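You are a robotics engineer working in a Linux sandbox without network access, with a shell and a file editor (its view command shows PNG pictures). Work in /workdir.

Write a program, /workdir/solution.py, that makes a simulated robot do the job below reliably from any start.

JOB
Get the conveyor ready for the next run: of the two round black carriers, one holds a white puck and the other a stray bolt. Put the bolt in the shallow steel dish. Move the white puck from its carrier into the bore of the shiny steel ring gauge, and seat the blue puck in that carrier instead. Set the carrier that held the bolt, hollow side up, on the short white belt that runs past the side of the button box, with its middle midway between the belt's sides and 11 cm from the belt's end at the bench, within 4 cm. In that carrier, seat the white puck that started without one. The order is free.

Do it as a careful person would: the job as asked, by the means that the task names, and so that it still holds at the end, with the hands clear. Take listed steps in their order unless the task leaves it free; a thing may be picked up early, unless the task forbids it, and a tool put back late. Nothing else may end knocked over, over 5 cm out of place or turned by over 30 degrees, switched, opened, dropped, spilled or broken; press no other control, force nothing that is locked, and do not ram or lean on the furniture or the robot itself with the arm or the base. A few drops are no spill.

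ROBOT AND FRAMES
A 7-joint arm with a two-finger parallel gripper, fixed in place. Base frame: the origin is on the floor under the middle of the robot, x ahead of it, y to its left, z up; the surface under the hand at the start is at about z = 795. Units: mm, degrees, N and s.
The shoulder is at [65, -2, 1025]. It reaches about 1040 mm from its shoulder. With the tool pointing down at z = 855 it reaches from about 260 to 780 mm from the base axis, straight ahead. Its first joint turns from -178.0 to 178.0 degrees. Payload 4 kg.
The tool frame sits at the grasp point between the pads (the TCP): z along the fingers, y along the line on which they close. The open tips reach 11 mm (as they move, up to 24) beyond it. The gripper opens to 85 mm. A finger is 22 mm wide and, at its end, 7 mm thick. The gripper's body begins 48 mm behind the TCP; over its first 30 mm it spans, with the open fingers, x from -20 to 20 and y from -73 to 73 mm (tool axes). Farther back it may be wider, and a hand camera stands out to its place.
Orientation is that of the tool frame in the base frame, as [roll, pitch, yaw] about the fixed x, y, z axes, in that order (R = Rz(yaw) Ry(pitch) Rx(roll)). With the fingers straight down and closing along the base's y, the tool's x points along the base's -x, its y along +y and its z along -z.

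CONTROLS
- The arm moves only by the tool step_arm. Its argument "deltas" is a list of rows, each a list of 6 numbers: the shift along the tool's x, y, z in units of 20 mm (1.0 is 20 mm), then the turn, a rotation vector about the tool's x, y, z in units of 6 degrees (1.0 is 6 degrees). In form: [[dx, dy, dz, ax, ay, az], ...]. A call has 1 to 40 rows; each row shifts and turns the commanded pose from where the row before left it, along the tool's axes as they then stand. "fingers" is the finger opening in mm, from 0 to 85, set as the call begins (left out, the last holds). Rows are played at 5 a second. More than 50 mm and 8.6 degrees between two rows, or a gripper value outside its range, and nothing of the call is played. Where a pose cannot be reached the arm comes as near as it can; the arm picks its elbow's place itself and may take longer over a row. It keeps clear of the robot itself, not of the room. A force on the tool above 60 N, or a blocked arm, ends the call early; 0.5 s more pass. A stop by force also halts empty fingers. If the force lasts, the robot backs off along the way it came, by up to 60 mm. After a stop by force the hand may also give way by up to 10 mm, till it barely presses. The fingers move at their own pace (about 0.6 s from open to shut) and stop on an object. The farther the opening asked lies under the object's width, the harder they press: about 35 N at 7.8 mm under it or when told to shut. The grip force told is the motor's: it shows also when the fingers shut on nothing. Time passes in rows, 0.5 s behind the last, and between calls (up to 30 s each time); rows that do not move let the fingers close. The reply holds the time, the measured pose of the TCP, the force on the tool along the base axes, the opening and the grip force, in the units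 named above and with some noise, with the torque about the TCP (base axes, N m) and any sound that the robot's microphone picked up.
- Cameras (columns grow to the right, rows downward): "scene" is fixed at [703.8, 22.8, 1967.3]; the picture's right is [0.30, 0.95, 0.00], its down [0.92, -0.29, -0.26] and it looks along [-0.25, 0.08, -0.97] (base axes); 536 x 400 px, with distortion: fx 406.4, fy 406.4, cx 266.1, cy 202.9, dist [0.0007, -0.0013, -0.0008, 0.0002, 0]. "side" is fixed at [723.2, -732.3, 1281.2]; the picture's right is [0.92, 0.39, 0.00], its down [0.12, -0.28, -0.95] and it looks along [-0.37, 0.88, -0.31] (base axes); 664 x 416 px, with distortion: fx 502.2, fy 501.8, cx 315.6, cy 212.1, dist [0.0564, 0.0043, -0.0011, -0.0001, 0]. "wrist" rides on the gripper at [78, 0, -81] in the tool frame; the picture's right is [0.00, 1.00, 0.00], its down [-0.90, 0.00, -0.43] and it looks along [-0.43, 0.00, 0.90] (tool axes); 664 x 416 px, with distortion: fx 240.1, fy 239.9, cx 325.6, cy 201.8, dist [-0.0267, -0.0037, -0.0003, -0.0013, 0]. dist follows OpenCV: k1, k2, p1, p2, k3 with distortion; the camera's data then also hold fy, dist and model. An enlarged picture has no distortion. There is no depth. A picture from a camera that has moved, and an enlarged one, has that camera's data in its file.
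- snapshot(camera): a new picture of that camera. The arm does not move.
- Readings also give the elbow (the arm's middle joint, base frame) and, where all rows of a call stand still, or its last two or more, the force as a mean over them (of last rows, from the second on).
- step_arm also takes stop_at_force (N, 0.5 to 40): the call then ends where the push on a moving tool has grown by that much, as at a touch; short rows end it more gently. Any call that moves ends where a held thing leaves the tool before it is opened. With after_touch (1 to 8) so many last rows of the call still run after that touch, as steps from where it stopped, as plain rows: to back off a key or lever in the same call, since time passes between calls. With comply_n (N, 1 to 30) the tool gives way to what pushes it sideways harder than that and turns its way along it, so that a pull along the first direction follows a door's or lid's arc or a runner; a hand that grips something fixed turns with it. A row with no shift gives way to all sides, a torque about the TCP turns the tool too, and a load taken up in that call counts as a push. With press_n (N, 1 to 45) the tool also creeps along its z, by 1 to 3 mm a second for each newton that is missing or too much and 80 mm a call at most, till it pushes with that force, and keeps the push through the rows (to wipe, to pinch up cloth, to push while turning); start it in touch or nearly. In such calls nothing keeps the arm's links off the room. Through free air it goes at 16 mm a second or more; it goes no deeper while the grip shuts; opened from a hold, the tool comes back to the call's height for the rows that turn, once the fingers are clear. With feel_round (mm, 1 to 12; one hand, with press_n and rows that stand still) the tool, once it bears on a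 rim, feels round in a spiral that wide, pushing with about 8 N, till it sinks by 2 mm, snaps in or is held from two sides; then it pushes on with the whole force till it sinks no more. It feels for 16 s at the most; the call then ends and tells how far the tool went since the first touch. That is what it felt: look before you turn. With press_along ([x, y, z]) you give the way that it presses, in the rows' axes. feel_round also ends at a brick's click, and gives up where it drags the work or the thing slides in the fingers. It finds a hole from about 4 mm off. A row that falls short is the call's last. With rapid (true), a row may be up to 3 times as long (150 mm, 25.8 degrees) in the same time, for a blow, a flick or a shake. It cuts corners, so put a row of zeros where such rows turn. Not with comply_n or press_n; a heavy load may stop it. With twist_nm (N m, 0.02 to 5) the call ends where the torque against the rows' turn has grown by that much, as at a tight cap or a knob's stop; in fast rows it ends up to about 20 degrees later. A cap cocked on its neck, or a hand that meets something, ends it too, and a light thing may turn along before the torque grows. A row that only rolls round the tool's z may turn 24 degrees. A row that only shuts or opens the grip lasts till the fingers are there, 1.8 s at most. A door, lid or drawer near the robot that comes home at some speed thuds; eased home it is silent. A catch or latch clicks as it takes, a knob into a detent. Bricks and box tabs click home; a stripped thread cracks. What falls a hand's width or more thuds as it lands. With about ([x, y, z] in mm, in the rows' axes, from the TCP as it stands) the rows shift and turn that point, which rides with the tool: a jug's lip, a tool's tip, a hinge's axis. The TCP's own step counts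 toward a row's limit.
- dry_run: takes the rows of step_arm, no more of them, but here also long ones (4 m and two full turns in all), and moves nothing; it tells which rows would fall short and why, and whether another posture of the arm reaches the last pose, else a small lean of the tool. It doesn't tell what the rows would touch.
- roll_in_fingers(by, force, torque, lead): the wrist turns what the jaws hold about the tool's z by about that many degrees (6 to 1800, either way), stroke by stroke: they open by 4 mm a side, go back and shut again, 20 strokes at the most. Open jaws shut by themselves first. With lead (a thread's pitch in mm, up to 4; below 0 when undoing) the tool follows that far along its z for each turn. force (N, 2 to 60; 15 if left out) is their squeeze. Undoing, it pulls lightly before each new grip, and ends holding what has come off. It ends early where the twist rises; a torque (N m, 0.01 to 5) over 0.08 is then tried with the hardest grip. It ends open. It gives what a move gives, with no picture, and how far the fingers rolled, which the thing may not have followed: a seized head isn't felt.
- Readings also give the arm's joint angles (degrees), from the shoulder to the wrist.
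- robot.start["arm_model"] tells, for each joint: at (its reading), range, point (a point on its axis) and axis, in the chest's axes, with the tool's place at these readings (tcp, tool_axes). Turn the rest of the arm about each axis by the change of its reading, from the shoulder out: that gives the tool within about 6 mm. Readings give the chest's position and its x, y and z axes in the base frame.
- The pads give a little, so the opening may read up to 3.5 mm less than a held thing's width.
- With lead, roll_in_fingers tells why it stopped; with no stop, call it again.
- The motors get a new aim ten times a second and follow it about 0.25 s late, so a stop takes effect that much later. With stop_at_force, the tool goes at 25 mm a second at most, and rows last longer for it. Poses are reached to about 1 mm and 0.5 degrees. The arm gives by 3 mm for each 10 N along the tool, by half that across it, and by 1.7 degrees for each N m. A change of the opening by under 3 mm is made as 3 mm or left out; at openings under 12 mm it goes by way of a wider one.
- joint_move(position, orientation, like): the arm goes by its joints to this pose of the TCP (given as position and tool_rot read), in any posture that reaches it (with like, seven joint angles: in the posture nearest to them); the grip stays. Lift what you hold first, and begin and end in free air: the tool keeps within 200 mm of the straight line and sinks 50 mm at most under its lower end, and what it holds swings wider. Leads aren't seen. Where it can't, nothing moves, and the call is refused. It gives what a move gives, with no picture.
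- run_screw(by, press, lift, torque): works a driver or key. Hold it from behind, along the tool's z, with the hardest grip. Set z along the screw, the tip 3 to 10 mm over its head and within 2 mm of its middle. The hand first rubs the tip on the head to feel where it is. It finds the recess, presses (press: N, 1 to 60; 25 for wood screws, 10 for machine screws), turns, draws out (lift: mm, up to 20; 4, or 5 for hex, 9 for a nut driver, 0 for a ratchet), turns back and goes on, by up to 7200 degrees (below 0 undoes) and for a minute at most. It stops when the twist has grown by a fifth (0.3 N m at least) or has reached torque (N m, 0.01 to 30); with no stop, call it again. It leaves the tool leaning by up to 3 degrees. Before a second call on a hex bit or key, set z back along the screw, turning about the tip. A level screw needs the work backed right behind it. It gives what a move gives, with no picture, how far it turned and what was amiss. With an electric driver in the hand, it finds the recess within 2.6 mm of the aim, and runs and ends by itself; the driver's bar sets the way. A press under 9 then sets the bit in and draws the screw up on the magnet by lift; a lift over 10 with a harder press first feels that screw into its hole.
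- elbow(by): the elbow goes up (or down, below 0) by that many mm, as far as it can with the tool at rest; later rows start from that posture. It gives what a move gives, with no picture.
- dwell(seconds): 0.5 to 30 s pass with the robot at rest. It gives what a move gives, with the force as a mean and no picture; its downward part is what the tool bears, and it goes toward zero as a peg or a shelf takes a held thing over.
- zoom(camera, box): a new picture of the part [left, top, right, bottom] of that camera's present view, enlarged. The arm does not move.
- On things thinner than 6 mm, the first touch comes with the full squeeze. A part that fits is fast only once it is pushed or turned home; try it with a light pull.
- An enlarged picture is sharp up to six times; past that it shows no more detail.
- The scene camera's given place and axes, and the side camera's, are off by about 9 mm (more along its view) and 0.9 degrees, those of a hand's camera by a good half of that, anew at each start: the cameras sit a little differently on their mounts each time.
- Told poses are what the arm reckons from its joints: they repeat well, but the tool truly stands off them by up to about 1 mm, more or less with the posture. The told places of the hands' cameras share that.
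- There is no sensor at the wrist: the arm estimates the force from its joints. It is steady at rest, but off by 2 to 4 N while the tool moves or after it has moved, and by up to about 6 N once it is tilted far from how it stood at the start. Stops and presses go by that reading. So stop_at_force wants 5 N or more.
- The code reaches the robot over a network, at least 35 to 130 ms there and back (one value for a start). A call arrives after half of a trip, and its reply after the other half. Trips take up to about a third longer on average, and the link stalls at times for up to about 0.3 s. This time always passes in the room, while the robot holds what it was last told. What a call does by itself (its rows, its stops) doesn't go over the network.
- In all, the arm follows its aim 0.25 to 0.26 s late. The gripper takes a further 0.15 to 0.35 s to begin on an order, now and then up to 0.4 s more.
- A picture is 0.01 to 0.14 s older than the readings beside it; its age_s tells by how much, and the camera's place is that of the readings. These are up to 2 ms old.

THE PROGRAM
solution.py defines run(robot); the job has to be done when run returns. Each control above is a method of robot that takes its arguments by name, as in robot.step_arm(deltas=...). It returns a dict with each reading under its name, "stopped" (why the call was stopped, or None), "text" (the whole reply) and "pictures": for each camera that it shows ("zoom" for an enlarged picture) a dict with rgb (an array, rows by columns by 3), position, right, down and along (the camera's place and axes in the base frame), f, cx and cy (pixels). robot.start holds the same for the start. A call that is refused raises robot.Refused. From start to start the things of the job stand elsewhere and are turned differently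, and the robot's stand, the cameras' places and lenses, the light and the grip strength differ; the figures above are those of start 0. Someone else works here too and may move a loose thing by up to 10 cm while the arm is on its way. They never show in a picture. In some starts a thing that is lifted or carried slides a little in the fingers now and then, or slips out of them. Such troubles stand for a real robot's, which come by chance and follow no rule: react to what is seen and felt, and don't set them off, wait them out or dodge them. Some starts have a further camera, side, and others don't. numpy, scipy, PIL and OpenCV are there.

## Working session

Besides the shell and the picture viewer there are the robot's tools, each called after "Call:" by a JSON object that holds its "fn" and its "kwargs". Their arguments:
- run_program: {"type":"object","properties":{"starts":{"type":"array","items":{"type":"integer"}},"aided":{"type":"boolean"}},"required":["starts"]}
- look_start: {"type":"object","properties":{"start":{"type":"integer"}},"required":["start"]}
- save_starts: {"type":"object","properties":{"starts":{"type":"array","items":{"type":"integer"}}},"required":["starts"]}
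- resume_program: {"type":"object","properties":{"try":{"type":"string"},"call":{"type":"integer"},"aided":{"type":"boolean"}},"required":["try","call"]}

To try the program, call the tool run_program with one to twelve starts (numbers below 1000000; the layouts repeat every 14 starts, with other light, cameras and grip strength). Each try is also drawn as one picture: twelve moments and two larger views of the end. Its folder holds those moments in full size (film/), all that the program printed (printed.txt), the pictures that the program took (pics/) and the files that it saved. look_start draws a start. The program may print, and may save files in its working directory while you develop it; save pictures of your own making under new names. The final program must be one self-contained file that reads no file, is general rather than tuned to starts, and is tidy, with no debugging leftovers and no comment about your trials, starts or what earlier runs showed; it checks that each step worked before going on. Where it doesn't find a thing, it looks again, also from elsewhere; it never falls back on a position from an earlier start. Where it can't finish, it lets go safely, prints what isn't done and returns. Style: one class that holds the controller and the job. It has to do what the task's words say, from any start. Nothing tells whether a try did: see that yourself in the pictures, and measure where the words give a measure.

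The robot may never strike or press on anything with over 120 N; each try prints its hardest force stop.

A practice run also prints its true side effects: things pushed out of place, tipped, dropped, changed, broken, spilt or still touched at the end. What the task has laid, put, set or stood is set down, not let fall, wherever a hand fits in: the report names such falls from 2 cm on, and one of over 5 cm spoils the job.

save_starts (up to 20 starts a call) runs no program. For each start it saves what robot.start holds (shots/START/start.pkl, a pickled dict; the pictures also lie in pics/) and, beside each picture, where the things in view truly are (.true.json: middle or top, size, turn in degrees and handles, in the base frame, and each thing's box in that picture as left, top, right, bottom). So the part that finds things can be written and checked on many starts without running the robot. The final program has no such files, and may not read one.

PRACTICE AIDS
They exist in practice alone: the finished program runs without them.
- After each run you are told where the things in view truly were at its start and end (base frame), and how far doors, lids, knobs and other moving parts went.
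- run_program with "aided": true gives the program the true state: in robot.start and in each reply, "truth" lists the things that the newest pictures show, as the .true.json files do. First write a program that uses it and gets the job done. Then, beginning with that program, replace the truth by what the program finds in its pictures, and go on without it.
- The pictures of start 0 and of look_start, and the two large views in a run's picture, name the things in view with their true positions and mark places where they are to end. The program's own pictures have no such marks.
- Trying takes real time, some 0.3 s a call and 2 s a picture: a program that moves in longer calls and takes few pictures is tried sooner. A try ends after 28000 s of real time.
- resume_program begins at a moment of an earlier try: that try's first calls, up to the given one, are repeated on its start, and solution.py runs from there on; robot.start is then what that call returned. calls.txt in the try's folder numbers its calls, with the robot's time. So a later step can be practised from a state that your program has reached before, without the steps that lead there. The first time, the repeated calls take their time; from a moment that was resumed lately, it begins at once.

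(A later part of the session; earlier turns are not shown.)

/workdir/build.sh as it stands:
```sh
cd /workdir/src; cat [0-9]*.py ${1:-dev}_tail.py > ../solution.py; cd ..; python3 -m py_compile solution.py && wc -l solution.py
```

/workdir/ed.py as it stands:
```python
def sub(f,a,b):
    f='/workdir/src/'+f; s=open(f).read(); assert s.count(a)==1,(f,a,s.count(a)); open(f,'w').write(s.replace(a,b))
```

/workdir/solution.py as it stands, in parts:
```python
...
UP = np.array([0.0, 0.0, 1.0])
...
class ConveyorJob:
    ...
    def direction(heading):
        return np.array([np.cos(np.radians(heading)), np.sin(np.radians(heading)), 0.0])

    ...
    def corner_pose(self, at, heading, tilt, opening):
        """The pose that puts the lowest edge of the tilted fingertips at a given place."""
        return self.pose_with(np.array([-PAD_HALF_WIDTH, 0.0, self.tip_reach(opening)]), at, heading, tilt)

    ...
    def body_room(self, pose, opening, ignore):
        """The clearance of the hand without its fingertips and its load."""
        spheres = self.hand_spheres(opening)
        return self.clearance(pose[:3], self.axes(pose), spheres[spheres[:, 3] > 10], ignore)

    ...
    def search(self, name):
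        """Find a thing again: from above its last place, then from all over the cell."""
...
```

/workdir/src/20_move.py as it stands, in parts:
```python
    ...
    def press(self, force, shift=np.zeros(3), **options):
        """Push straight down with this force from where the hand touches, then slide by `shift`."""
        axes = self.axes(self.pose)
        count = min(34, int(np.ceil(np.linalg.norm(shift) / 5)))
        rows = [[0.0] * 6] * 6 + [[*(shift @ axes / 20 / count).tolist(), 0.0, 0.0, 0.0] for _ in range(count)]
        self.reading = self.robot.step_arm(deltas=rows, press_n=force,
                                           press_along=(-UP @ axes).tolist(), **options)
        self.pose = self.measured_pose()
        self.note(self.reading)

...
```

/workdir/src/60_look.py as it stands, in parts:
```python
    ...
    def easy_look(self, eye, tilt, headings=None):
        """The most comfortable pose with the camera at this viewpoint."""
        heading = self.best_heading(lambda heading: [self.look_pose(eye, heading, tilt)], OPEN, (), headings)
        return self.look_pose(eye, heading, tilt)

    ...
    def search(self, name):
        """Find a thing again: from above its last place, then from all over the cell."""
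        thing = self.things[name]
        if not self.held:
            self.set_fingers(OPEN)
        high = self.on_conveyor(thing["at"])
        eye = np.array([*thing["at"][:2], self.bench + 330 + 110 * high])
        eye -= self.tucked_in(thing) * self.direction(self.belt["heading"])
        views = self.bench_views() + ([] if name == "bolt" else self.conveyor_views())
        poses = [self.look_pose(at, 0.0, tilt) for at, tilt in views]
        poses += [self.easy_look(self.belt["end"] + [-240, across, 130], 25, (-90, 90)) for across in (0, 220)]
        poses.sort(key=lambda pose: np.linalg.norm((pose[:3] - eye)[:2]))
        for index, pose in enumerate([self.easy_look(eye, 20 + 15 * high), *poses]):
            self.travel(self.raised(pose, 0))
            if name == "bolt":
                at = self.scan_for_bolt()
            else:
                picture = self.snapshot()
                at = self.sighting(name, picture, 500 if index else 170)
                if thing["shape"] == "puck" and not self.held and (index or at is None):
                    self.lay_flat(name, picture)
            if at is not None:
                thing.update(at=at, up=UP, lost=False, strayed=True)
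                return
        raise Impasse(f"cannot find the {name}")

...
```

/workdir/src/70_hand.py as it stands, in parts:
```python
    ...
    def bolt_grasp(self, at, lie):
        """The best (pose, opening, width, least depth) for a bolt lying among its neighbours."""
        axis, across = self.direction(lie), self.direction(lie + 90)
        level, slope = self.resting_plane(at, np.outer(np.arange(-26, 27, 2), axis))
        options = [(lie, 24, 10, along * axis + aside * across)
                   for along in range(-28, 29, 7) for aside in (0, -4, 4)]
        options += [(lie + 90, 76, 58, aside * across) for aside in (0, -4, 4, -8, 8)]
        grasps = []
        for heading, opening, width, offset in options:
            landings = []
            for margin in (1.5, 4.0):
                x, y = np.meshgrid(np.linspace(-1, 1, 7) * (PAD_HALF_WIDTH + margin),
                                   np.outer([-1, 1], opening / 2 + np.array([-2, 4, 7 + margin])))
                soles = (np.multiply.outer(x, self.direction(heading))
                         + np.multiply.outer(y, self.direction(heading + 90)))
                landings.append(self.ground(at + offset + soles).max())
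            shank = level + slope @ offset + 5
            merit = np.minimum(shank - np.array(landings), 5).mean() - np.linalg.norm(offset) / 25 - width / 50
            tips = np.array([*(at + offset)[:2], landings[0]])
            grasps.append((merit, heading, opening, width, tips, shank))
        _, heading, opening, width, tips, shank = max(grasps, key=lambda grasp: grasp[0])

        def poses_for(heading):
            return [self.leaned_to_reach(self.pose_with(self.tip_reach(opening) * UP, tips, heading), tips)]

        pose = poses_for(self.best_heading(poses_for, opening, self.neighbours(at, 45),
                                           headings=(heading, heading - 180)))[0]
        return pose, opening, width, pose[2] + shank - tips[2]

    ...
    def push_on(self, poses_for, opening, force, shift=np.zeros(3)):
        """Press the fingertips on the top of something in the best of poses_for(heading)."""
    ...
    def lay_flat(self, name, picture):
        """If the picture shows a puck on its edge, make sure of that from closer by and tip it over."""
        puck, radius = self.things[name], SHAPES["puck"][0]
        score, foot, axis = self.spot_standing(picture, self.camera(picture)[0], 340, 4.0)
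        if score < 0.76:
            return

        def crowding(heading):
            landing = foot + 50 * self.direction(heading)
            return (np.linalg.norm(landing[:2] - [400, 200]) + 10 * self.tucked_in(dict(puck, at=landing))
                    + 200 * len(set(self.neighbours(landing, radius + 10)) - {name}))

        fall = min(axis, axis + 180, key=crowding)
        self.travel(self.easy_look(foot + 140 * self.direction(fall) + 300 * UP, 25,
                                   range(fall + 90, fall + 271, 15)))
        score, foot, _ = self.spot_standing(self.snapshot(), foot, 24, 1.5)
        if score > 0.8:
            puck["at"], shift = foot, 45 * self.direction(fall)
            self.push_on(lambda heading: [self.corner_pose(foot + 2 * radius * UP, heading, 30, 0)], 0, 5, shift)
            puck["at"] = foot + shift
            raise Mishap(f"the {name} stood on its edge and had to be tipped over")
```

```bash
cd /workdir && sh build.sh final && awk 'length>110{print FILENAME": "FNR": "length}' solution.py; python3 -m pyflakes solution.py 2>&1 | head; python3 - <<'EOF'
import re
s=open('/workdir/solution.py').read()
for n in re.findall(r'def (\w+)',s):
    if len(re.findall(r'\b'+n+r'\b',s))<2: print('unused',n)
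for n in re.findall(r'^([A-Z_]+) =',s,re.M):
    if len(re.findall(r'\b'+n+r'\b',s))<2: print('unused',n)
print([ (i+1,l.strip()) for i,l in enumerate(s.split('\n')) if re.search(r'start|trial|debug|todo',l,re.I)])
EOF
tail -8 solution.py
```

```text
1452 solution.py
solution.py: 291: 116
solution.py: 336: 111
solution.py: 907: 111
solution.py: 1105: 111
solution.py: 1295: 113
python3.13: No module named pyflakes
unused __init__
[(60, 'self.reading = robot.start'), (62, 'model = robot.start["arm_model"]'), (64, 'self.shoulder = np.array([*points[0, :2], points[1, 2]]) + robot.start["chest position"]'), (67, 'self.wrist_camera = self.camera_in_tool(robot.start["pictures"]["wrist"])'), (290, 'start = self.pose'), (291, 'before, after = (self.body_room(pose, self.reading["gripper_width"], self.things) for pose in (start, goal))'), (294, 'change = goal - start'), (301, 'path = start + np.outer(fractions, change)'), (311, 'reached = start + change * ((measured - start)[:3] @ change[:3]) / max(length, 1e-6) ** 2')]
            if not done[name]:
                print(f"Not done: the {name} is not in its place, the {place}.")
        if all(done.values()):
            print("The conveyor is ready.")


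def run(robot):
    ConveyorJob(robot).run()
```

```bash
cd /workdir && python3 - <<'EOF'
from ed import sub
sub('20_move.py','''        start = self.pose
        before, after = (self.body_room(pose, self.reading["gripper_width"], self.things) for pose in (start, goal))
''','''        start, opening = self.pose, self.reading["gripper_width"]
        before, after = (self.body_room(pose, opening, self.things) for pose in (start, goal))
''')
sub('20_move.py','''        rows = [[0.0] * 6] * 6 + [[*(shift @ axes / 20 / count).tolist(), 0.0, 0.0, 0.0] for _ in range(count)]
        self.reading = self.robot.step_arm(deltas=rows, press_n=force,
''','''        slide = [np.r_[shift @ axes / 20 / count, 0.0, 0.0, 0.0].tolist() for _ in range(count)]
        self.reading = self.robot.step_arm(deltas=[[0.0] * 6] * 6 + slide, press_n=force,
''')
sub('60_look.py','''        poses += [self.easy_look(self.belt["end"] + [-240, across, 130], 25, (-90, 90)) for across in (0, 220)]
''','''        poses += [self.easy_look(self.belt["end"] + [-240, across, 130], 25, (-90, 90))
                  for across in (0, 220)]     # these see under the belts
''')
sub('70_hand.py','''            merit = np.minimum(shank - np.array(landings), 5).mean() - np.linalg.norm(offset) / 25 - width / 50
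''','''            depth = np.minimum(shank - np.array(landings), 5).mean()
            merit = depth - np.linalg.norm(offset) / 25 - width / 50
''')
sub('70_hand.py','''            puck["at"], shift = foot, 45 * self.direction(fall)
            self.push_on(lambda heading: [self.corner_pose(foot + 2 * radius * UP, heading, 30, 0)], 0, 5, shift)
''','''            puck["at"], top, shift = foot, foot + 2 * radius * UP, 45 * self.direction(fall)
            self.push_on(lambda heading: [self.corner_pose(top, heading, 30, 0)], 0, 5, shift)
''')
EOF
sh build.sh final && awk 'length>110{print FILENAME": "FNR": "length}' solution.py; cp solution.py my/final_v1.py
```

```text
1454 solution.py
```

Call:
{"fn": "run_program", "kwargs": {"starts": [140,141,142,143,144,145,146,147,148,149,150,151]}}

```text
start 140: the program ran to its end; ended at 337 s after 221 calls; force stops 0; side effects: none; picture: runs/026_start140/film.png
truly, at the start (base frame, mm): bolt middle [383.0, 40.0, 812.0], turned -90.0 degrees; scrap dish top [475.0, 522.0, 799.0], turned -97.0 degrees; puck middle [746.0, 314.0, 963.0], turned -90.0 degrees; ring gauge bore top [217.0, 109.0, 795.0], turned -90.0 degrees; puck middle [295.0, -134.0, 804.0], turned 88.0 degrees; carrier top [746.0, 314.0, 953.0], turned -90.0 degrees; puck carrier middle [383.0, 40.0, 801.0], turned -90.0 degrees; cross belt start top [750.0, 110.0, 945.0], turned -90.0 degrees; puck middle [406.0, 207.0, 804.0], turned 146.0 degrees; carrier top [383.0, 40.0, 803.0], turned -90.0 degrees; ring gauge middle [217.0, 109.0, 802.0], turned -90.0 degrees
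truly, at the end (base frame, mm): bolt middle [480.0, 526.0, 808.0], turned -131.0 degrees; scrap dish top [475.0, 522.0, 799.0], turned -97.0 degrees; puck middle [217.0, 109.0, 804.0], turned 172.0 degrees; ring gauge bore top [217.0, 109.0, 795.0], turned -90.0 degrees; puck middle [746.0, 314.0, 963.0], turned -144.0 degrees; carrier top [746.0, 314.0, 953.0], turned -90.0 degrees; puck carrier middle [740.0, 113.0, 951.0], turned -39.0 degrees; cross belt start top [750.0, 110.0, 945.0], turned -90.0 degrees; puck middle [740.0, 113.0, 962.0], turned 73.0 degrees; carrier top [740.0, 113.0, 953.0], turned -39.0 degrees; ring gauge middle [217.0, 109.0, 802.0], turned -90.0 degrees
truly, parts that move: start button slides from 0 (shut) to 4 (open) mm: -0 at the start, -0 to -0 on the way, -0 at the end; stop button slides from 0 (shut) to 4 (open) mm: -0 at the start, -0 to -0 on the way, -0 at the end; direction switch turns from -30 (shut) to 30 (open) degrees: -30 at the start, -30 to -30 on the way, -30 at the end; reset button slides from 0 (shut) to 4 (open) mm: -0 at the start, -0 to -0 on the way, -0 at the end; jog button slides from 0 (shut) to 4 (open) mm: -0 at the start, -0 to -0 on the way, -0 at the end; camera hold switch turns from -30 (shut) to 30 (open) degrees: -30 at the start, -30 to -30 on the way, -30 at the end
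Trouble: the blue puck slipped out of the fingers.
The conveyor is ready.

start 141: the program ran to its end; ended at 318 s after 210 calls; force stops 0; side effects: none; picture: runs/026_start141/film.png
truly, at the start (base frame, mm): bolt middle [385.0, 90.0, 812.0], turned -90.0 degrees; scrap dish top [492.0, 530.0, 799.0], turned 92.0 degrees; puck middle [746.0, 364.0, 963.0], turned -90.0 degrees; ring gauge bore top [315.0, 290.0, 795.0], turned 140.0 degrees; puck middle [278.0, -57.0, 804.0], turned 14.0 degrees; carrier top [746.0, 364.0, 953.0], turned -90.0 degrees; puck carrier middle [385.0, 90.0, 801.0], turned -90.0 degrees; cross belt start top [750.0, 160.0, 945.0], turned -90.0 degrees; puck middle [467.0, 369.0, 804.0], turned 111.0 degrees; carrier top [385.0, 90.0, 803.0], turned -90.0 degrees; ring gauge middle [315.0, 290.0, 802.0], turned 140.0 degrees
truly, at the end (base frame, mm): bolt middle [492.0, 535.0, 808.0], turned -102.0 degrees; scrap dish top [492.0, 530.0, 799.0], turned 92.0 degrees; puck middle [318.0, 290.0, 805.0], turned -9.0 degrees; ring gauge bore top [318.0, 290.0, 795.0], turned 140.0 degrees; puck middle [745.0, 363.0, 963.0], turned -43.0 degrees; carrier top [746.0, 364.0, 953.0], turned -90.0 degrees; puck carrier middle [740.0, 166.0, 951.0], turned -36.0 degrees; cross belt start top [750.0, 160.0, 945.0], turned -90.0 degrees; puck middle [739.0, 165.0, 962.0], turned 44.0 degrees; carrier top [740.0, 166.0, 953.0], turned -36.0 degrees; ring gauge middle [318.0, 290.0, 802.0], turned 140.0 degrees
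truly, parts that move: start button slides from 0 (shut) to 4 (open) mm: -0 at the start, -0 to -0 on the way, -0 at the end; stop button slides from 0 (shut) to 4 (open) mm: -0 at the start, -0 to -0 on the way, -0 at the end; direction switch turns from -30 (shut) to 30 (open) degrees: -30 at the start, -30 to -30 on the way, -30 at the end; reset button slides from 0 (shut) to 4 (open) mm: -0 at the start, -0 to -0 on the way, -0 at the end; jog button slides from 0 (shut) to 4 (open) mm: -0 at the start, -0 to -0 on the way, -0 at the end; camera hold switch turns from -30 (shut) to 30 (open) degrees: -30 at the start, -30 to -30 on the way, -30 at the end
Trouble: the loose white puck slipped out of the fingers.
The conveyor is ready.

start 142: the program ran to its end; ended at 315 s after 221 calls; force stops 0; side effects: none; picture: runs/026_start142/film.png
truly, at the start (base frame, mm): bolt middle [440.0, 90.0, 812.0], turned -90.0 degrees; scrap dish top [480.0, 531.0, 799.0], turned 68.0 degrees; puck middle [746.0, 364.0, 963.0], turned -90.0 degrees; ring gauge bore top [249.0, 226.0, 795.0], turned -118.0 degrees; puck middle [366.0, -88.0, 804.0], turned -87.0 degrees; carrier top [746.0, 364.0, 953.0], turned -90.0 degrees; puck carrier middle [440.0, 90.0, 801.0], turned -90.0 degrees; cross belt start top [750.0, 160.0, 945.0], turned -90.0 degrees; puck middle [425.0, 212.0, 804.0], turned 36.0 degrees; carrier top [440.0, 90.0, 803.0], turned -90.0 degrees; ring gauge middle [249.0, 226.0, 802.0], turned -118.0 degrees
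truly, at the end (base frame, mm): bolt middle [483.0, 535.0, 808.0], turned -122.0 degrees; scrap dish top [480.0, 531.0, 799.0], turned 68.0 degrees; puck middle [249.0, 226.0, 804.0], turned -95.0 degrees; ring gauge bore top [249.0, 226.0, 795.0], turned -118.0 degrees; puck middle [745.0, 363.0, 963.0], turned 34.0 degrees; carrier top [746.0, 364.0, 953.0], turned -90.0 degrees; puck carrier middle [739.0, 165.0, 951.0], turned -175.0 degrees; cross belt start top [750.0, 160.0, 945.0], turned -90.0 degrees; puck middle [740.0, 164.0, 962.0], turned 66.0 degrees; carrier top [739.0, 165.0, 953.0], turned -175.0 degrees; ring gauge middle [249.0, 226.0, 802.0], turned -118.0 degrees
truly, parts that move: start button slides from 0 (shut) to 4 (open) mm: -0 at the start, -0 to -0 on the way, -0 at the end; stop button slides from 0 (shut) to 4 (open) mm: -0 at the start, -0 to -0 on the way, -0 at the end; direction switch turns from -30 (shut) to 30 (open) degrees: -30 at the start, -30 to -30 on the way, -30 at the end; reset button slides from 0 (shut) to 4 (open) mm: -0 at the start, -0 to -0 on the way, -0 at the end; jog button slides from 0 (shut) to 4 (open) mm: -0 at the start, -0 to -0 on the way, -0 at the end; camera hold switch turns from -30 (shut) to 30 (open) degrees: -30 at the start, -30 to -30 on the way, -30 at the end
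Trouble: the carried white puck slipped out of the fingers.
Trouble: the carried white puck lay under the conveyor and had to be drawn out.
The conveyor is ready.

start 143: the program ran to its end; ended at 339 s after 240 calls; force stops 0; side effects: none; picture: runs/026_start143/film.png
truly, at the start (base frame, mm): bolt middle [463.0, 90.0, 812.0], turned -90.0 degrees; scrap dish top [421.0, 515.0, 799.0], turned -35.0 degrees; puck middle [796.0, 364.0, 963.0], turned -90.0 degrees; ring gauge bore top [312.0, 222.0, 795.0], turned -172.0 degrees; puck middle [356.0, 102.0, 804.0], turned -90.0 degrees; carrier top [796.0, 364.0, 953.0], turned -90.0 degrees; puck carrier middle [463.0, 90.0, 801.0], turned -90.0 degrees; cross belt start top [800.0, 160.0, 945.0], turned -90.0 degrees; puck middle [532.0, 263.0, 804.0], turned 75.0 degrees; carrier top [463.0, 90.0, 803.0], turned -90.0 degrees; ring gauge middle [312.0, 222.0, 802.0], turned -172.0 degrees
truly, at the end (base frame, mm): bolt middle [416.0, 512.0, 805.0], turned 47.0 degrees; scrap dish top [421.0, 515.0, 799.0], turned -35.0 degrees; puck middle [312.0, 222.0, 804.0], turned -149.0 degrees; ring gauge bore top [312.0, 222.0, 795.0], turned -172.0 degrees; puck middle [796.0, 364.0, 963.0], turned -9.0 degrees; carrier top [796.0, 364.0, 953.0], turned -90.0 degrees; puck carrier middle [793.0, 165.0, 951.0], turned 21.0 degrees; cross belt start top [800.0, 160.0, 945.0], turned -90.0 degrees; puck middle [793.0, 165.0, 962.0], turned 15.0 degrees; carrier top [793.0, 165.0, 953.0], turned 21.0 degrees; ring gauge middle [312.0, 222.0, 802.0], turned -172.0 degrees
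truly, parts that move: start button slides from 0 (shut) to 4 (open) mm: -0 at the start, -0 to -0 on the way, -0 at the end; stop button slides from 0 (shut) to 4 (open) mm: -0 at the start, -0 to -0 on the way, -0 at the end; direction switch turns from -30 (shut) to 30 (open) degrees: -30 at the start, -30 to -30 on the way, -30 at the end; reset button slides from 0 (shut) to 4 (open) mm: -0 at the start, -0 to -0 on the way, -0 at the end; jog button slides from 0 (shut) to 4 (open) mm: -0 at the start, -0 to -0 on the way, -0 at the end; camera hold switch turns from -30 (shut) to 30 (open) degrees: -30 at the start, -30 to -30 on the way, -30 at the end
Trouble: the bolt slipped out of the fingers.
Trouble: the bolt carrier slipped out of the fingers.
Trouble: cannot line the puck up with the bolt carrier.
Trouble: cannot line the puck up with the bolt carrier.
Trouble: cannot line the puck up with the bolt carrier.
The conveyor is ready.

start 144: the program ran to its end; ended at 287 s after 183 calls; force stops 0; side effects: none; picture: runs/026_start144/film.png
truly, at the start (base frame, mm): bolt middle [391.0, 90.0, 812.0], turned -90.0 degrees; scrap dish top [449.0, 530.0, 799.0], turned 58.0 degrees; puck middle [746.0, 364.0, 963.0], turned -90.0 degrees; ring gauge bore top [390.0, 266.0, 795.0], turned 55.0 degrees; puck middle [213.0, 127.0, 804.0], turned 46.0 degrees; carrier top [746.0, 364.0, 953.0], turned -90.0 degrees; puck carrier middle [391.0, 90.0, 801.0], turned -90.0 degrees; cross belt start top [750.0, 160.0, 945.0], turned -90.0 degrees; puck middle [545.0, 98.0, 804.0], turned 4.0 degrees; carrier top [391.0, 90.0, 803.0], turned -90.0 degrees; ring gauge middle [390.0, 266.0, 802.0], turned 55.0 degrees
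truly, at the end (base frame, mm): bolt middle [448.0, 527.0, 808.0], turned 49.0 degrees; scrap dish top [449.0, 530.0, 799.0], turned 58.0 degrees; puck middle [390.0, 266.0, 804.0], turned -29.0 degrees; ring gauge bore top [390.0, 266.0, 795.0], turned 55.0 degrees; puck middle [747.0, 363.0, 963.0], turned -75.0 degrees; carrier top [746.0, 364.0, 953.0], turned -90.0 degrees; puck carrier middle [741.0, 165.0, 951.0], turned 35.0 degrees; cross belt start top [750.0, 160.0, 945.0], turned -90.0 degrees; puck middle [740.0, 166.0, 962.0], turned -26.0 degrees; carrier top [741.0, 165.0, 953.0], turned 35.0 degrees; ring gauge middle [390.0, 266.0, 802.0], turned 55.0 degrees
truly, parts that move: start button slides from 0 (shut) to 4 (open) mm: -0 at the start, -0 to -0 on the way, -0 at the end; stop button slides from 0 (shut) to 4 (open) mm: -0 at the start, -0 to -0 on the way, -0 at the end; direction switch turns from -30 (shut) to 30 (open) degrees: -30 at the start, -30 to -30 on the way, -30 at the end; reset button slides from 0 (shut) to 4 (open) mm: -0 at the start, -0 to -0 on the way, -0 at the end; jog button slides from 0 (shut) to 4 (open) mm: -0 at the start, -0 to -0 on the way, -0 at the end; camera hold switch turns from -30 (shut) to 30 (open) degrees: -30 at the start, -30 to -30 on the way, -30 at the end
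The conveyor is ready.

start 145: the program ran to its end; ended at 331 s after 231 calls; force stops 0; side effects: none; picture: runs/026_start145/film.png
truly, at the start (base frame, mm): bolt middle [387.0, 40.0, 812.0], turned -90.0 degrees; scrap dish top [327.0, 428.0, 799.0], turned -86.0 degrees; puck middle [746.0, 314.0, 963.0], turned -90.0 degrees; ring gauge bore top [239.0, 70.0, 795.0], turned 59.0 degrees; puck middle [406.0, -82.0, 804.0], turned -98.0 degrees; carrier top [746.0, 314.0, 953.0], turned -90.0 degrees; puck carrier middle [387.0, 40.0, 801.0], turned -90.0 degrees; cross belt start top [750.0, 110.0, 945.0], turned -90.0 degrees; puck middle [503.0, 148.0, 804.0], turned -77.0 degrees; carrier top [387.0, 40.0, 803.0], turned -90.0 degrees; start button middle [639.0, -155.0, 874.0], slid to -0.0 (shut 0.0, open 4.0); stop button middle [639.0, -217.0, 874.0], slid to -0.0 (shut 0.0, open 4.0); reset button middle [639.0, -279.0, 874.0], slid to -0.0 (shut 0.0, open 4.0); direction switch middle [740.0, -170.0, 881.0], turned to -30.0 degrees (shut -30.0, open 30.0); jog button middle [639.0, -341.0, 874.0], slid to -0.0 (shut 0.0, open 4.0); camera hold switch middle [740.0, -265.0, 881.0], turned to -30.0 degrees (shut -30.0, open 30.0)
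truly, at the end (base frame, mm): bolt middle [330.0, 431.0, 808.0], turned -121.0 degrees; scrap dish top [327.0, 428.0, 799.0], turned -86.0 degrees; puck middle [239.0, 70.0, 805.0], turned 14.0 degrees; ring gauge bore top [240.0, 70.0, 795.0], turned 59.0 degrees; puck middle [746.0, 313.0, 963.0], turned -108.0 degrees; carrier top [746.0, 314.0, 953.0], turned -90.0 degrees; puck carrier middle [738.0, 116.0, 951.0], turned -40.0 degrees; cross belt start top [750.0, 110.0, 945.0], turned -90.0 degrees; puck middle [737.0, 117.0, 962.0], turned -159.0 degrees; carrier top [738.0, 116.0, 953.0], turned -40.0 degrees; ring gauge middle [239.0, 70.0, 803.0], turned 59.0 degrees; plain steel dish middle [327.0, 428.0, 811.0], turned -86.0 degrees
truly, parts that move: start button slides from 0 (shut) to 4 (open) mm: -0 at the start, -0 to -0 on the way, -0 at the end; stop button slides from 0 (shut) to 4 (open) mm: -0 at the start, -0 to -0 on the way, -0 at the end; reset button slides from 0 (shut) to 4 (open) mm: -0 at the start, -0 to -0 on the way, -0 at the end; direction switch turns from -30 (shut) to 30 (open) degrees: -30 at the start, -30 to -30 on the way, -30 at the end; jog button slides from 0 (shut) to 4 (open) mm: -0 at the start, -0 to -0 on the way, -0 at the end; camera hold switch turns from -30 (shut) to 30 (open) degrees: -30 at the start, -30 to -30 on the way, -30 at the end
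Trouble: the loose white puck slipped out of the fingers.
Trouble: the carried white puck slipped out of the fingers.
The conveyor is ready.

start 146: the program ran to its end; ended at 278 s after 183 calls; force stops 0; side effects: none; picture: runs/026_start146/film.png
truly, at the start (base frame, mm): bolt middle [545.0, 135.0, 812.0], turned -90.0 degrees; scrap dish top [536.0, 515.0, 799.0], turned -127.0 degrees; puck middle [796.0, 364.0, 963.0], turned -90.0 degrees; ring gauge bore top [336.0, 387.0, 795.0], turned -64.0 degrees; puck middle [398.0, -90.0, 804.0], turned -81.0 degrees; carrier top [796.0, 364.0, 953.0], turned -90.0 degrees; puck carrier middle [545.0, 135.0, 801.0], turned -90.0 degrees; cross belt start top [800.0, 160.0, 945.0], turned -90.0 degrees; puck middle [560.0, 242.0, 804.0], turned -161.0 degrees; carrier top [545.0, 135.0, 803.0], turned -90.0 degrees
truly, at the end (base frame, mm): bolt middle [536.0, 519.0, 808.0], turned -111.0 degrees; scrap dish top [536.0, 515.0, 799.0], turned -127.0 degrees; puck middle [336.0, 387.0, 804.0], turned -10.0 degrees; ring gauge bore top [336.0, 387.0, 795.0], turned -64.0 degrees; puck middle [796.0, 364.0, 963.0], turned -91.0 degrees; carrier top [796.0, 364.0, 953.0], turned -90.0 degrees; puck carrier middle [791.0, 166.0, 951.0], turned -17.0 degrees; cross belt start top [800.0, 160.0, 945.0], turned -90.0 degrees; puck middle [790.0, 166.0, 962.0], turned 154.0 degrees; carrier top [791.0, 166.0, 953.0], turned -17.0 degrees; ring gauge middle [336.0, 387.0, 802.0], turned -64.0 degrees
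truly, parts that move: start button slides from 0 (shut) to 4 (open) mm: -0 at the start, -0 to -0 on the way, -0 at the end; stop button slides from 0 (shut) to 4 (open) mm: -0 at the start, -0 to -0 on the way, -0 at the end; direction switch turns from -30 (shut) to 30 (open) degrees: -30 at the start, -30 to -30 on the way, -30 at the end; reset button slides from 0 (shut) to 4 (open) mm: -0 at the start, -0 to -0 on the way, -0 at the end; camera hold switch turns from -30 (shut) to 30 (open) degrees: -30 at the start, -30 to -30 on the way, -30 at the end; jog button slides from 0 (shut) to 4 (open) mm: -0 at the start, -0 to -0 on the way, -0 at the end; read button slides from 0 (shut) to 4 (open) mm: -0 at the start, -0 to -0 on the way, -0 at the end
The conveyor is ready.

start 147: the program ran to its end; ended at 504 s after 331 calls; force stops 0; side effects: none; picture: runs/026_start147/film.png
truly, at the start (base frame, mm): bolt middle [473.0, 90.0, 812.0], turned -90.0 degrees; scrap dish top [528.0, 560.0, 799.0], turned -166.0 degrees; puck middle [796.0, 364.0, 963.0], turned -90.0 degrees; ring gauge bore top [273.0, 225.0, 795.0], turned -119.0 degrees; puck middle [327.0, 24.0, 804.0], turned -63.0 degrees; carrier top [796.0, 364.0, 953.0], turned -90.0 degrees; puck carrier middle [473.0, 90.0, 801.0], turned -90.0 degrees; cross belt start top [800.0, 160.0, 945.0], turned -90.0 degrees; puck middle [426.0, 228.0, 804.0], turned -89.0 degrees; carrier top [473.0, 90.0, 803.0], turned -90.0 degrees
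truly, at the end (base frame, mm): bolt middle [529.0, 563.0, 808.0], turned -131.0 degrees; scrap dish top [528.0, 560.0, 799.0], turned -166.0 degrees; puck middle [273.0, 225.0, 804.0], turned -12.0 degrees; ring gauge bore top [273.0, 225.0, 795.0], turned -119.0 degrees; puck middle [796.0, 364.0, 963.0], turned -110.0 degrees; carrier top [796.0, 364.0, 953.0], turned -90.0 degrees; puck carrier middle [792.0, 165.0, 951.0], turned 5.0 degrees; cross belt start top [800.0, 160.0, 945.0], turned -90.0 degrees; puck middle [793.0, 164.0, 962.0], turned 174.0 degrees; carrier top [792.0, 165.0, 953.0], turned 5.0 degrees; ring gauge middle [273.0, 225.0, 802.0], turned -119.0 degrees
truly, parts that move: start button slides from 0 (shut) to 4 (open) mm: -0 at the start, -0 to -0 on the way, -0 at the end; stop button slides from 0 (shut) to 4 (open) mm: -0 at the start, -0 to -0 on the way, -0 at the end; direction switch turns from -30 (shut) to 30 (open) degrees: -30 at the start, -30 to -30 on the way, -30 at the end; reset button slides from 0 (shut) to 4 (open) mm: -0 at the start, -0 to -0 on the way, -0 at the end; jog button slides from 0 (shut) to 4 (open) mm: -0 at the start, -0 to -0 on the way, -0 at the end; camera hold switch turns from -30 (shut) to 30 (open) degrees: -30 at the start, -30 to -30 on the way, -30 at the end
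Trouble: the bolt carrier slipped out of the fingers.
Trouble: the loose white puck slipped out of the fingers.
Trouble: the carried white puck slipped out of the fingers.
Trouble: the carried white puck lay aslant and has to be taken anew.
Trouble: the carried white puck slipped out of the fingers.
Trouble: the carried white puck slipped out of the fingers.
Trouble: the carried white puck lay aslant and has to be taken anew.
Trouble: the blue puck slipped out of the fingers.
The conveyor is ready.

start 148: the program ran to its end; ended at 293 s after 183 calls; force stops 0; side effects: none; picture: runs/026_start148/film.png
truly, at the start (base frame, mm): bolt middle [452.0, 40.0, 812.0], turned -90.0 degrees; scrap dish top [303.0, 465.0, 799.0], turned 21.0 degrees; puck middle [796.0, 314.0, 963.0], turned -90.0 degrees; ring gauge bore top [315.0, 214.0, 795.0], turned -110.0 degrees; puck middle [333.0, 81.0, 804.0], turned 96.0 degrees; carrier top [796.0, 314.0, 953.0], turned -90.0 degrees; puck carrier middle [452.0, 40.0, 801.0], turned -90.0 degrees; cross belt start top [800.0, 110.0, 945.0], turned -90.0 degrees; puck middle [541.0, 404.0, 804.0], turned 154.0 degrees; carrier top [452.0, 40.0, 803.0], turned -90.0 degrees; start button middle [689.0, -155.0, 874.0], slid to -0.0 (shut 0.0, open 4.0); stop button middle [689.0, -217.0, 874.0], slid to -0.0 (shut 0.0, open 4.0); reset button middle [689.0, -279.0, 874.0], slid to -0.0 (shut 0.0, open 4.0); jog button middle [689.0, -341.0, 874.0], slid to -0.0 (shut 0.0, open 4.0); direction switch middle [790.0, -170.0, 881.0], turned to -30.0 degrees (shut -30.0, open 30.0)
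truly, at the end (base frame, mm): bolt middle [306.0, 470.0, 808.0], turned -121.0 degrees; scrap dish top [303.0, 465.0, 799.0], turned 21.0 degrees; puck middle [317.0, 216.0, 804.0], turned -128.0 degrees; ring gauge bore top [317.0, 216.0, 795.0], turned -110.0 degrees; puck middle [796.0, 314.0, 963.0], turned -174.0 degrees; carrier top [796.0, 314.0, 953.0], turned -90.0 degrees; puck carrier middle [792.0, 113.0, 951.0], turned 11.0 degrees; cross belt start top [800.0, 110.0, 945.0], turned -90.0 degrees; puck middle [791.0, 113.0, 962.0], turned 95.0 degrees; carrier top [792.0, 113.0, 953.0], turned 11.0 degrees; ring gauge middle [317.0, 216.0, 802.0], turned -110.0 degrees
truly, parts that move: start button slides from 0 (shut) to 4 (open) mm: -0 at the start, -0 to -0 on the way, -0 at the end; stop button slides from 0 (shut) to 4 (open) mm: -0 at the start, -0 to -0 on the way, -0 at the end; reset button slides from 0 (shut) to 4 (open) mm: -0 at the start, -0 to -0 on the way, -0 at the end; jog button slides from 0 (shut) to 4 (open) mm: -0 at the start, -0 to -0 on the way, -0 at the end; direction switch turns from -30 (shut) to 30 (open) degrees: -30 at the start, -30 to -30 on the way, -30 at the end; camera hold switch turns from -30 (shut) to 30 (open) degrees: -30 at the start, -30 to -30 on the way, -30 at the end
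The conveyor is ready.

start 149: the program ran to its end; ended at 331 s after 194 calls; force stops 0; side effects: none; picture: runs/026_start149/film.png
truly, at the start (base frame, mm): bolt middle [385.0, -10.0, 812.0], turned -90.0 degrees; scrap dish top [379.0, 363.0, 799.0], turned 127.0 degrees; puck middle [746.0, 264.0, 963.0], turned -90.0 degrees; ring gauge bore top [219.0, 166.0, 795.0], turned 71.0 degrees; puck middle [237.0, -191.0, 804.0], turned 75.0 degrees; carrier top [746.0, 264.0, 953.0], turned -90.0 degrees; puck carrier middle [385.0, -10.0, 801.0], turned -90.0 degrees; cross belt start top [750.0, 60.0, 945.0], turned -90.0 degrees; puck middle [527.0, 160.0, 804.0], turned 46.0 degrees; carrier top [385.0, -10.0, 803.0], turned -90.0 degrees; ring gauge middle [219.0, 166.0, 802.0], turned 71.0 degrees; plain steel dish middle [379.0, 363.0, 811.0], turned 127.0 degrees
truly, at the end (base frame, mm): bolt middle [380.0, 367.0, 808.0], turned -131.0 degrees; scrap dish top [379.0, 363.0, 799.0], turned 127.0 degrees; puck middle [219.0, 166.0, 804.0], turned 31.0 degrees; ring gauge bore top [219.0, 166.0, 795.0], turned 71.0 degrees; puck middle [746.0, 265.0, 963.0], turned 46.0 degrees; carrier top [746.0, 264.0, 953.0], turned -90.0 degrees; puck carrier middle [740.0, 66.0, 951.0], turned -34.0 degrees; cross belt start top [750.0, 60.0, 945.0], turned -90.0 degrees; puck middle [740.0, 67.0, 962.0], turned -4.0 degrees; carrier top [740.0, 66.0, 953.0], turned -34.0 degrees; ring gauge middle [219.0, 166.0, 802.0], turned 71.0 degrees; plain steel dish middle [379.0, 363.0, 811.0], turned 127.0 degrees
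truly, parts that move: start button slides from 0 (shut) to 4 (open) mm: -0 at the start, -0 to -0 on the way, -0 at the end; stop button slides from 0 (shut) to 4 (open) mm: -0 at the start, -0 to -0 on the way, -0 at the end; direction switch turns from -30 (shut) to 30 (open) degrees: -30 at the start, -30 to -30 on the way, -30 at the end; reset button slides from 0 (shut) to 4 (open) mm: -0 at the start, -0 to -0 on the way, -0 at the end; jog button slides from 0 (shut) to 4 (open) mm: -0 at the start, -0 to -0 on the way, -0 at the end; camera hold switch turns from -30 (shut) to 30 (open) degrees: -30 at the start, -30 to -30 on the way, -30 at the end
The conveyor is ready.

start 150: the program ran to its end; ended at 367 s after 222 calls; force stops 0; side effects: none; picture: runs/026_start150/film.png
truly, at the start (base frame, mm): bolt middle [450.0, 90.0, 812.0], turned -90.0 degrees; scrap dish top [349.0, 568.0, 799.0], turned 95.0 degrees; puck middle [746.0, 364.0, 963.0], turned -90.0 degrees; ring gauge bore top [393.0, 387.0, 795.0], turned 95.0 degrees; puck middle [320.0, -148.0, 804.0], turned 31.0 degrees; carrier top [746.0, 364.0, 953.0], turned -90.0 degrees; puck carrier middle [450.0, 90.0, 801.0], turned -90.0 degrees; cross belt start top [750.0, 160.0, 945.0], turned -90.0 degrees; puck middle [529.0, 417.0, 804.0], turned -119.0 degrees; carrier top [450.0, 90.0, 803.0], turned -90.0 degrees; ring gauge middle [393.0, 387.0, 802.0], turned 95.0 degrees; puck carrier middle [746.0, 364.0, 952.0], turned -90.0 degrees
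truly, at the end (base frame, mm): bolt middle [350.0, 556.0, 804.0], turned 71.0 degrees; scrap dish top [349.0, 568.0, 799.0], turned 95.0 degrees; puck middle [390.0, 390.0, 804.0], turned -29.0 degrees; ring gauge bore top [390.0, 390.0, 795.0], turned 95.0 degrees; puck middle [745.0, 364.0, 963.0], turned -6.0 degrees; carrier top [746.0, 364.0, 953.0], turned -90.0 degrees; puck carrier middle [745.0, 164.0, 951.0], turned -7.0 degrees; cross belt start top [750.0, 160.0, 945.0], turned -90.0 degrees; puck middle [745.0, 162.0, 962.0], turned -169.0 degrees; carrier top [745.0, 164.0, 953.0], turned -7.0 degrees; ring gauge middle [390.0, 390.0, 802.0], turned 95.0 degrees
truly, parts that move: start button slides from 0 (shut) to 4 (open) mm: -0 at the start, -0 to -0 on the way, -0 at the end; stop button slides from 0 (shut) to 4 (open) mm: -0 at the start, -0 to -0 on the way, -0 at the end; direction switch turns from -30 (shut) to 30 (open) degrees: -30 at the start, -30 to -30 on the way, -30 at the end; reset button slides from 0 (shut) to 4 (open) mm: -0 at the start, -0 to -0 on the way, -0 at the end; jog button slides from 0 (shut) to 4 (open) mm: -0 at the start, -0 to -0 on the way, -0 at the end; camera hold switch turns from -30 (shut) to 30 (open) degrees: -30 at the start, -30 to -30 on the way, -30 at the end; read button slides from 0 (shut) to 4 (open) mm: -0 at the start, -0 to -0 on the way, -0 at the end; zero button slides from 0 (shut) to 4 (open) mm: -0 at the start, -0 to -0 on the way, -0 at the end
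Trouble: the bolt slipped out of the fingers.
Trouble: the blue puck slipped out of the fingers.
Trouble: the blue puck slipped out of the fingers.
The conveyor is ready.

start 151: the program ran to its end; ended at 389 s after 253 calls; force stops 0; side effects: none; picture: runs/026_start151/film.png
truly, at the start (base frame, mm): bolt middle [406.0, 40.0, 812.0], turned -90.0 degrees; scrap dish top [461.0, 504.0, 799.0], turned -42.0 degrees; puck middle [746.0, 314.0, 963.0], turned -90.0 degrees; ring gauge bore top [221.0, 249.0, 795.0], turned 121.0 degrees; puck middle [396.0, -92.0, 804.0], turned -133.0 degrees; carrier top [746.0, 314.0, 953.0], turned -90.0 degrees; puck carrier middle [406.0, 40.0, 801.0], turned -90.0 degrees; cross belt start top [750.0, 110.0, 945.0], turned -90.0 degrees; puck middle [518.0, 217.0, 804.0], turned -111.0 degrees; carrier top [406.0, 40.0, 803.0], turned -90.0 degrees; ring gauge middle [221.0, 249.0, 802.0], turned 121.0 degrees
truly, at the end (base frame, mm): bolt middle [464.0, 507.0, 808.0], turned -131.0 degrees; scrap dish top [461.0, 504.0, 799.0], turned -42.0 degrees; puck middle [220.0, 252.0, 804.0], turned -128.0 degrees; ring gauge bore top [220.0, 252.0, 795.0], turned 121.0 degrees; puck middle [745.0, 314.0, 963.0], turned -19.0 degrees; carrier top [746.0, 314.0, 953.0], turned -90.0 degrees; puck carrier middle [739.0, 114.0, 951.0], turned 30.0 degrees; cross belt start top [750.0, 110.0, 945.0], turned -90.0 degrees; puck middle [738.0, 115.0, 962.0], turned 164.0 degrees; carrier top [739.0, 114.0, 953.0], turned 30.0 degrees; ring gauge middle [220.0, 252.0, 802.0], turned 121.0 degrees
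truly, parts that move: start button slides from 0 (shut) to 4 (open) mm: -0 at the start, -0 to -0 on the way, -0 at the end; stop button slides from 0 (shut) to 4 (open) mm: -0 at the start, -0 to -0 on the way, -0 at the end; direction switch turns from -30 (shut) to 30 (open) degrees: -30 at the start, -30 to -30 on the way, -30 at the end; reset button slides from 0 (shut) to 4 (open) mm: -0 at the start, -0 to -0 on the way, -0 at the end; jog button slides from 0 (shut) to 4 (open) mm: -0 at the start, -0 to -0 on the way, -0 at the end; camera hold switch turns from -30 (shut) to 30 (open) degrees: -30 at the start, -30 to -30 on the way, -30 at the end
Trouble: the loose white puck slipped out of the fingers.
Trouble: the loose white puck slipped out of the fingers.
Trouble: the blue puck slipped out of the fingers.
The conveyor is ready.
```

```bash
cd /workdir && cmp solution.py my/final_v1.py && echo same && wc -l solution.py && python3 -m py_compile solution.py && grep -n "truth\|open(\|pickle\|imwrite\|np.save" solution.py; ls runs | tail -14; ls runs/026_start143; cat runs/026_start143/printed.txt
```

```text
same
1454 solution.py
024_start33
025_start33
026_start140
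026_start141
026_start142
026_start143
026_start144
026_start145
026_start146
026_start147
026_start148
026_start149
026_start150
026_start151
calls.txt
film
film.png
pics
printed.txt
solution.py
Trouble: the bolt slipped out of the fingers.
Trouble: the bolt carrier slipped out of the fingers.
Trouble: cannot line the puck up with the bolt carrier.
Trouble: cannot line the puck up with the bolt carrier.
Trouble: cannot line the puck up with the bolt carrier.
The conveyor is ready.
```

```bash
cd /workdir && for d in runs/026_*; do echo "== $d"; cat $d/printed.txt | head -40; done
```

```text
== runs/026_start140
Trouble: the blue puck slipped out of the fingers.
The conveyor is ready.
== runs/026_start141
Trouble: the loose white puck slipped out of the fingers.
The conveyor is ready.
== runs/026_start142
Trouble: the carried white puck slipped out of the fingers.
Trouble: the carried white puck lay under the conveyor and had to be drawn out.
The conveyor is ready.
== runs/026_start143
Trouble: the bolt slipped out of the fingers.
Trouble: the bolt carrier slipped out of the fingers.
Trouble: cannot line the puck up with the bolt carrier.
Trouble: cannot line the puck up with the bolt carrier.
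Trouble: cannot line the puck up with the bolt carrier.
The conveyor is ready.
== runs/026_start144
The conveyor is ready.
== runs/026_start145
Trouble: the loose white puck slipped out of the fingers.
Trouble: the carried white puck slipped out of the fingers.
The conveyor is ready.
== runs/026_start146
The conveyor is ready.
== runs/026_start147
Trouble: the bolt carrier slipped out of the fingers.
Trouble: the loose white puck slipped out of the fingers.
Trouble: the carried white puck slipped out of the fingers.
Trouble: the carried white puck lay aslant and has to be taken anew.
Trouble: the carried white puck slipped out of the fingers.
Trouble: the carried white puck slipped out of the fingers.
Trouble: the carried white puck lay aslant and has to be taken anew.
Trouble: the blue puck slipped out of the fingers.
The conveyor is ready.
== runs/026_start148
The conveyor is ready.
== runs/026_start149
The conveyor is ready.
== runs/026_start150
Trouble: the bolt slipped out of the fingers.
Trouble: the blue puck slipped out of the fingers.
Trouble: the blue puck slipped out of the fingers.
The conveyor is ready.
== runs/026_start151
Trouble: the loose white puck slipped out of the fingers.
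Trouble: the loose white puck slipped out of the fingers.
Trouble: the blue puck slipped out of the fingers.
The conveyor is ready.
```

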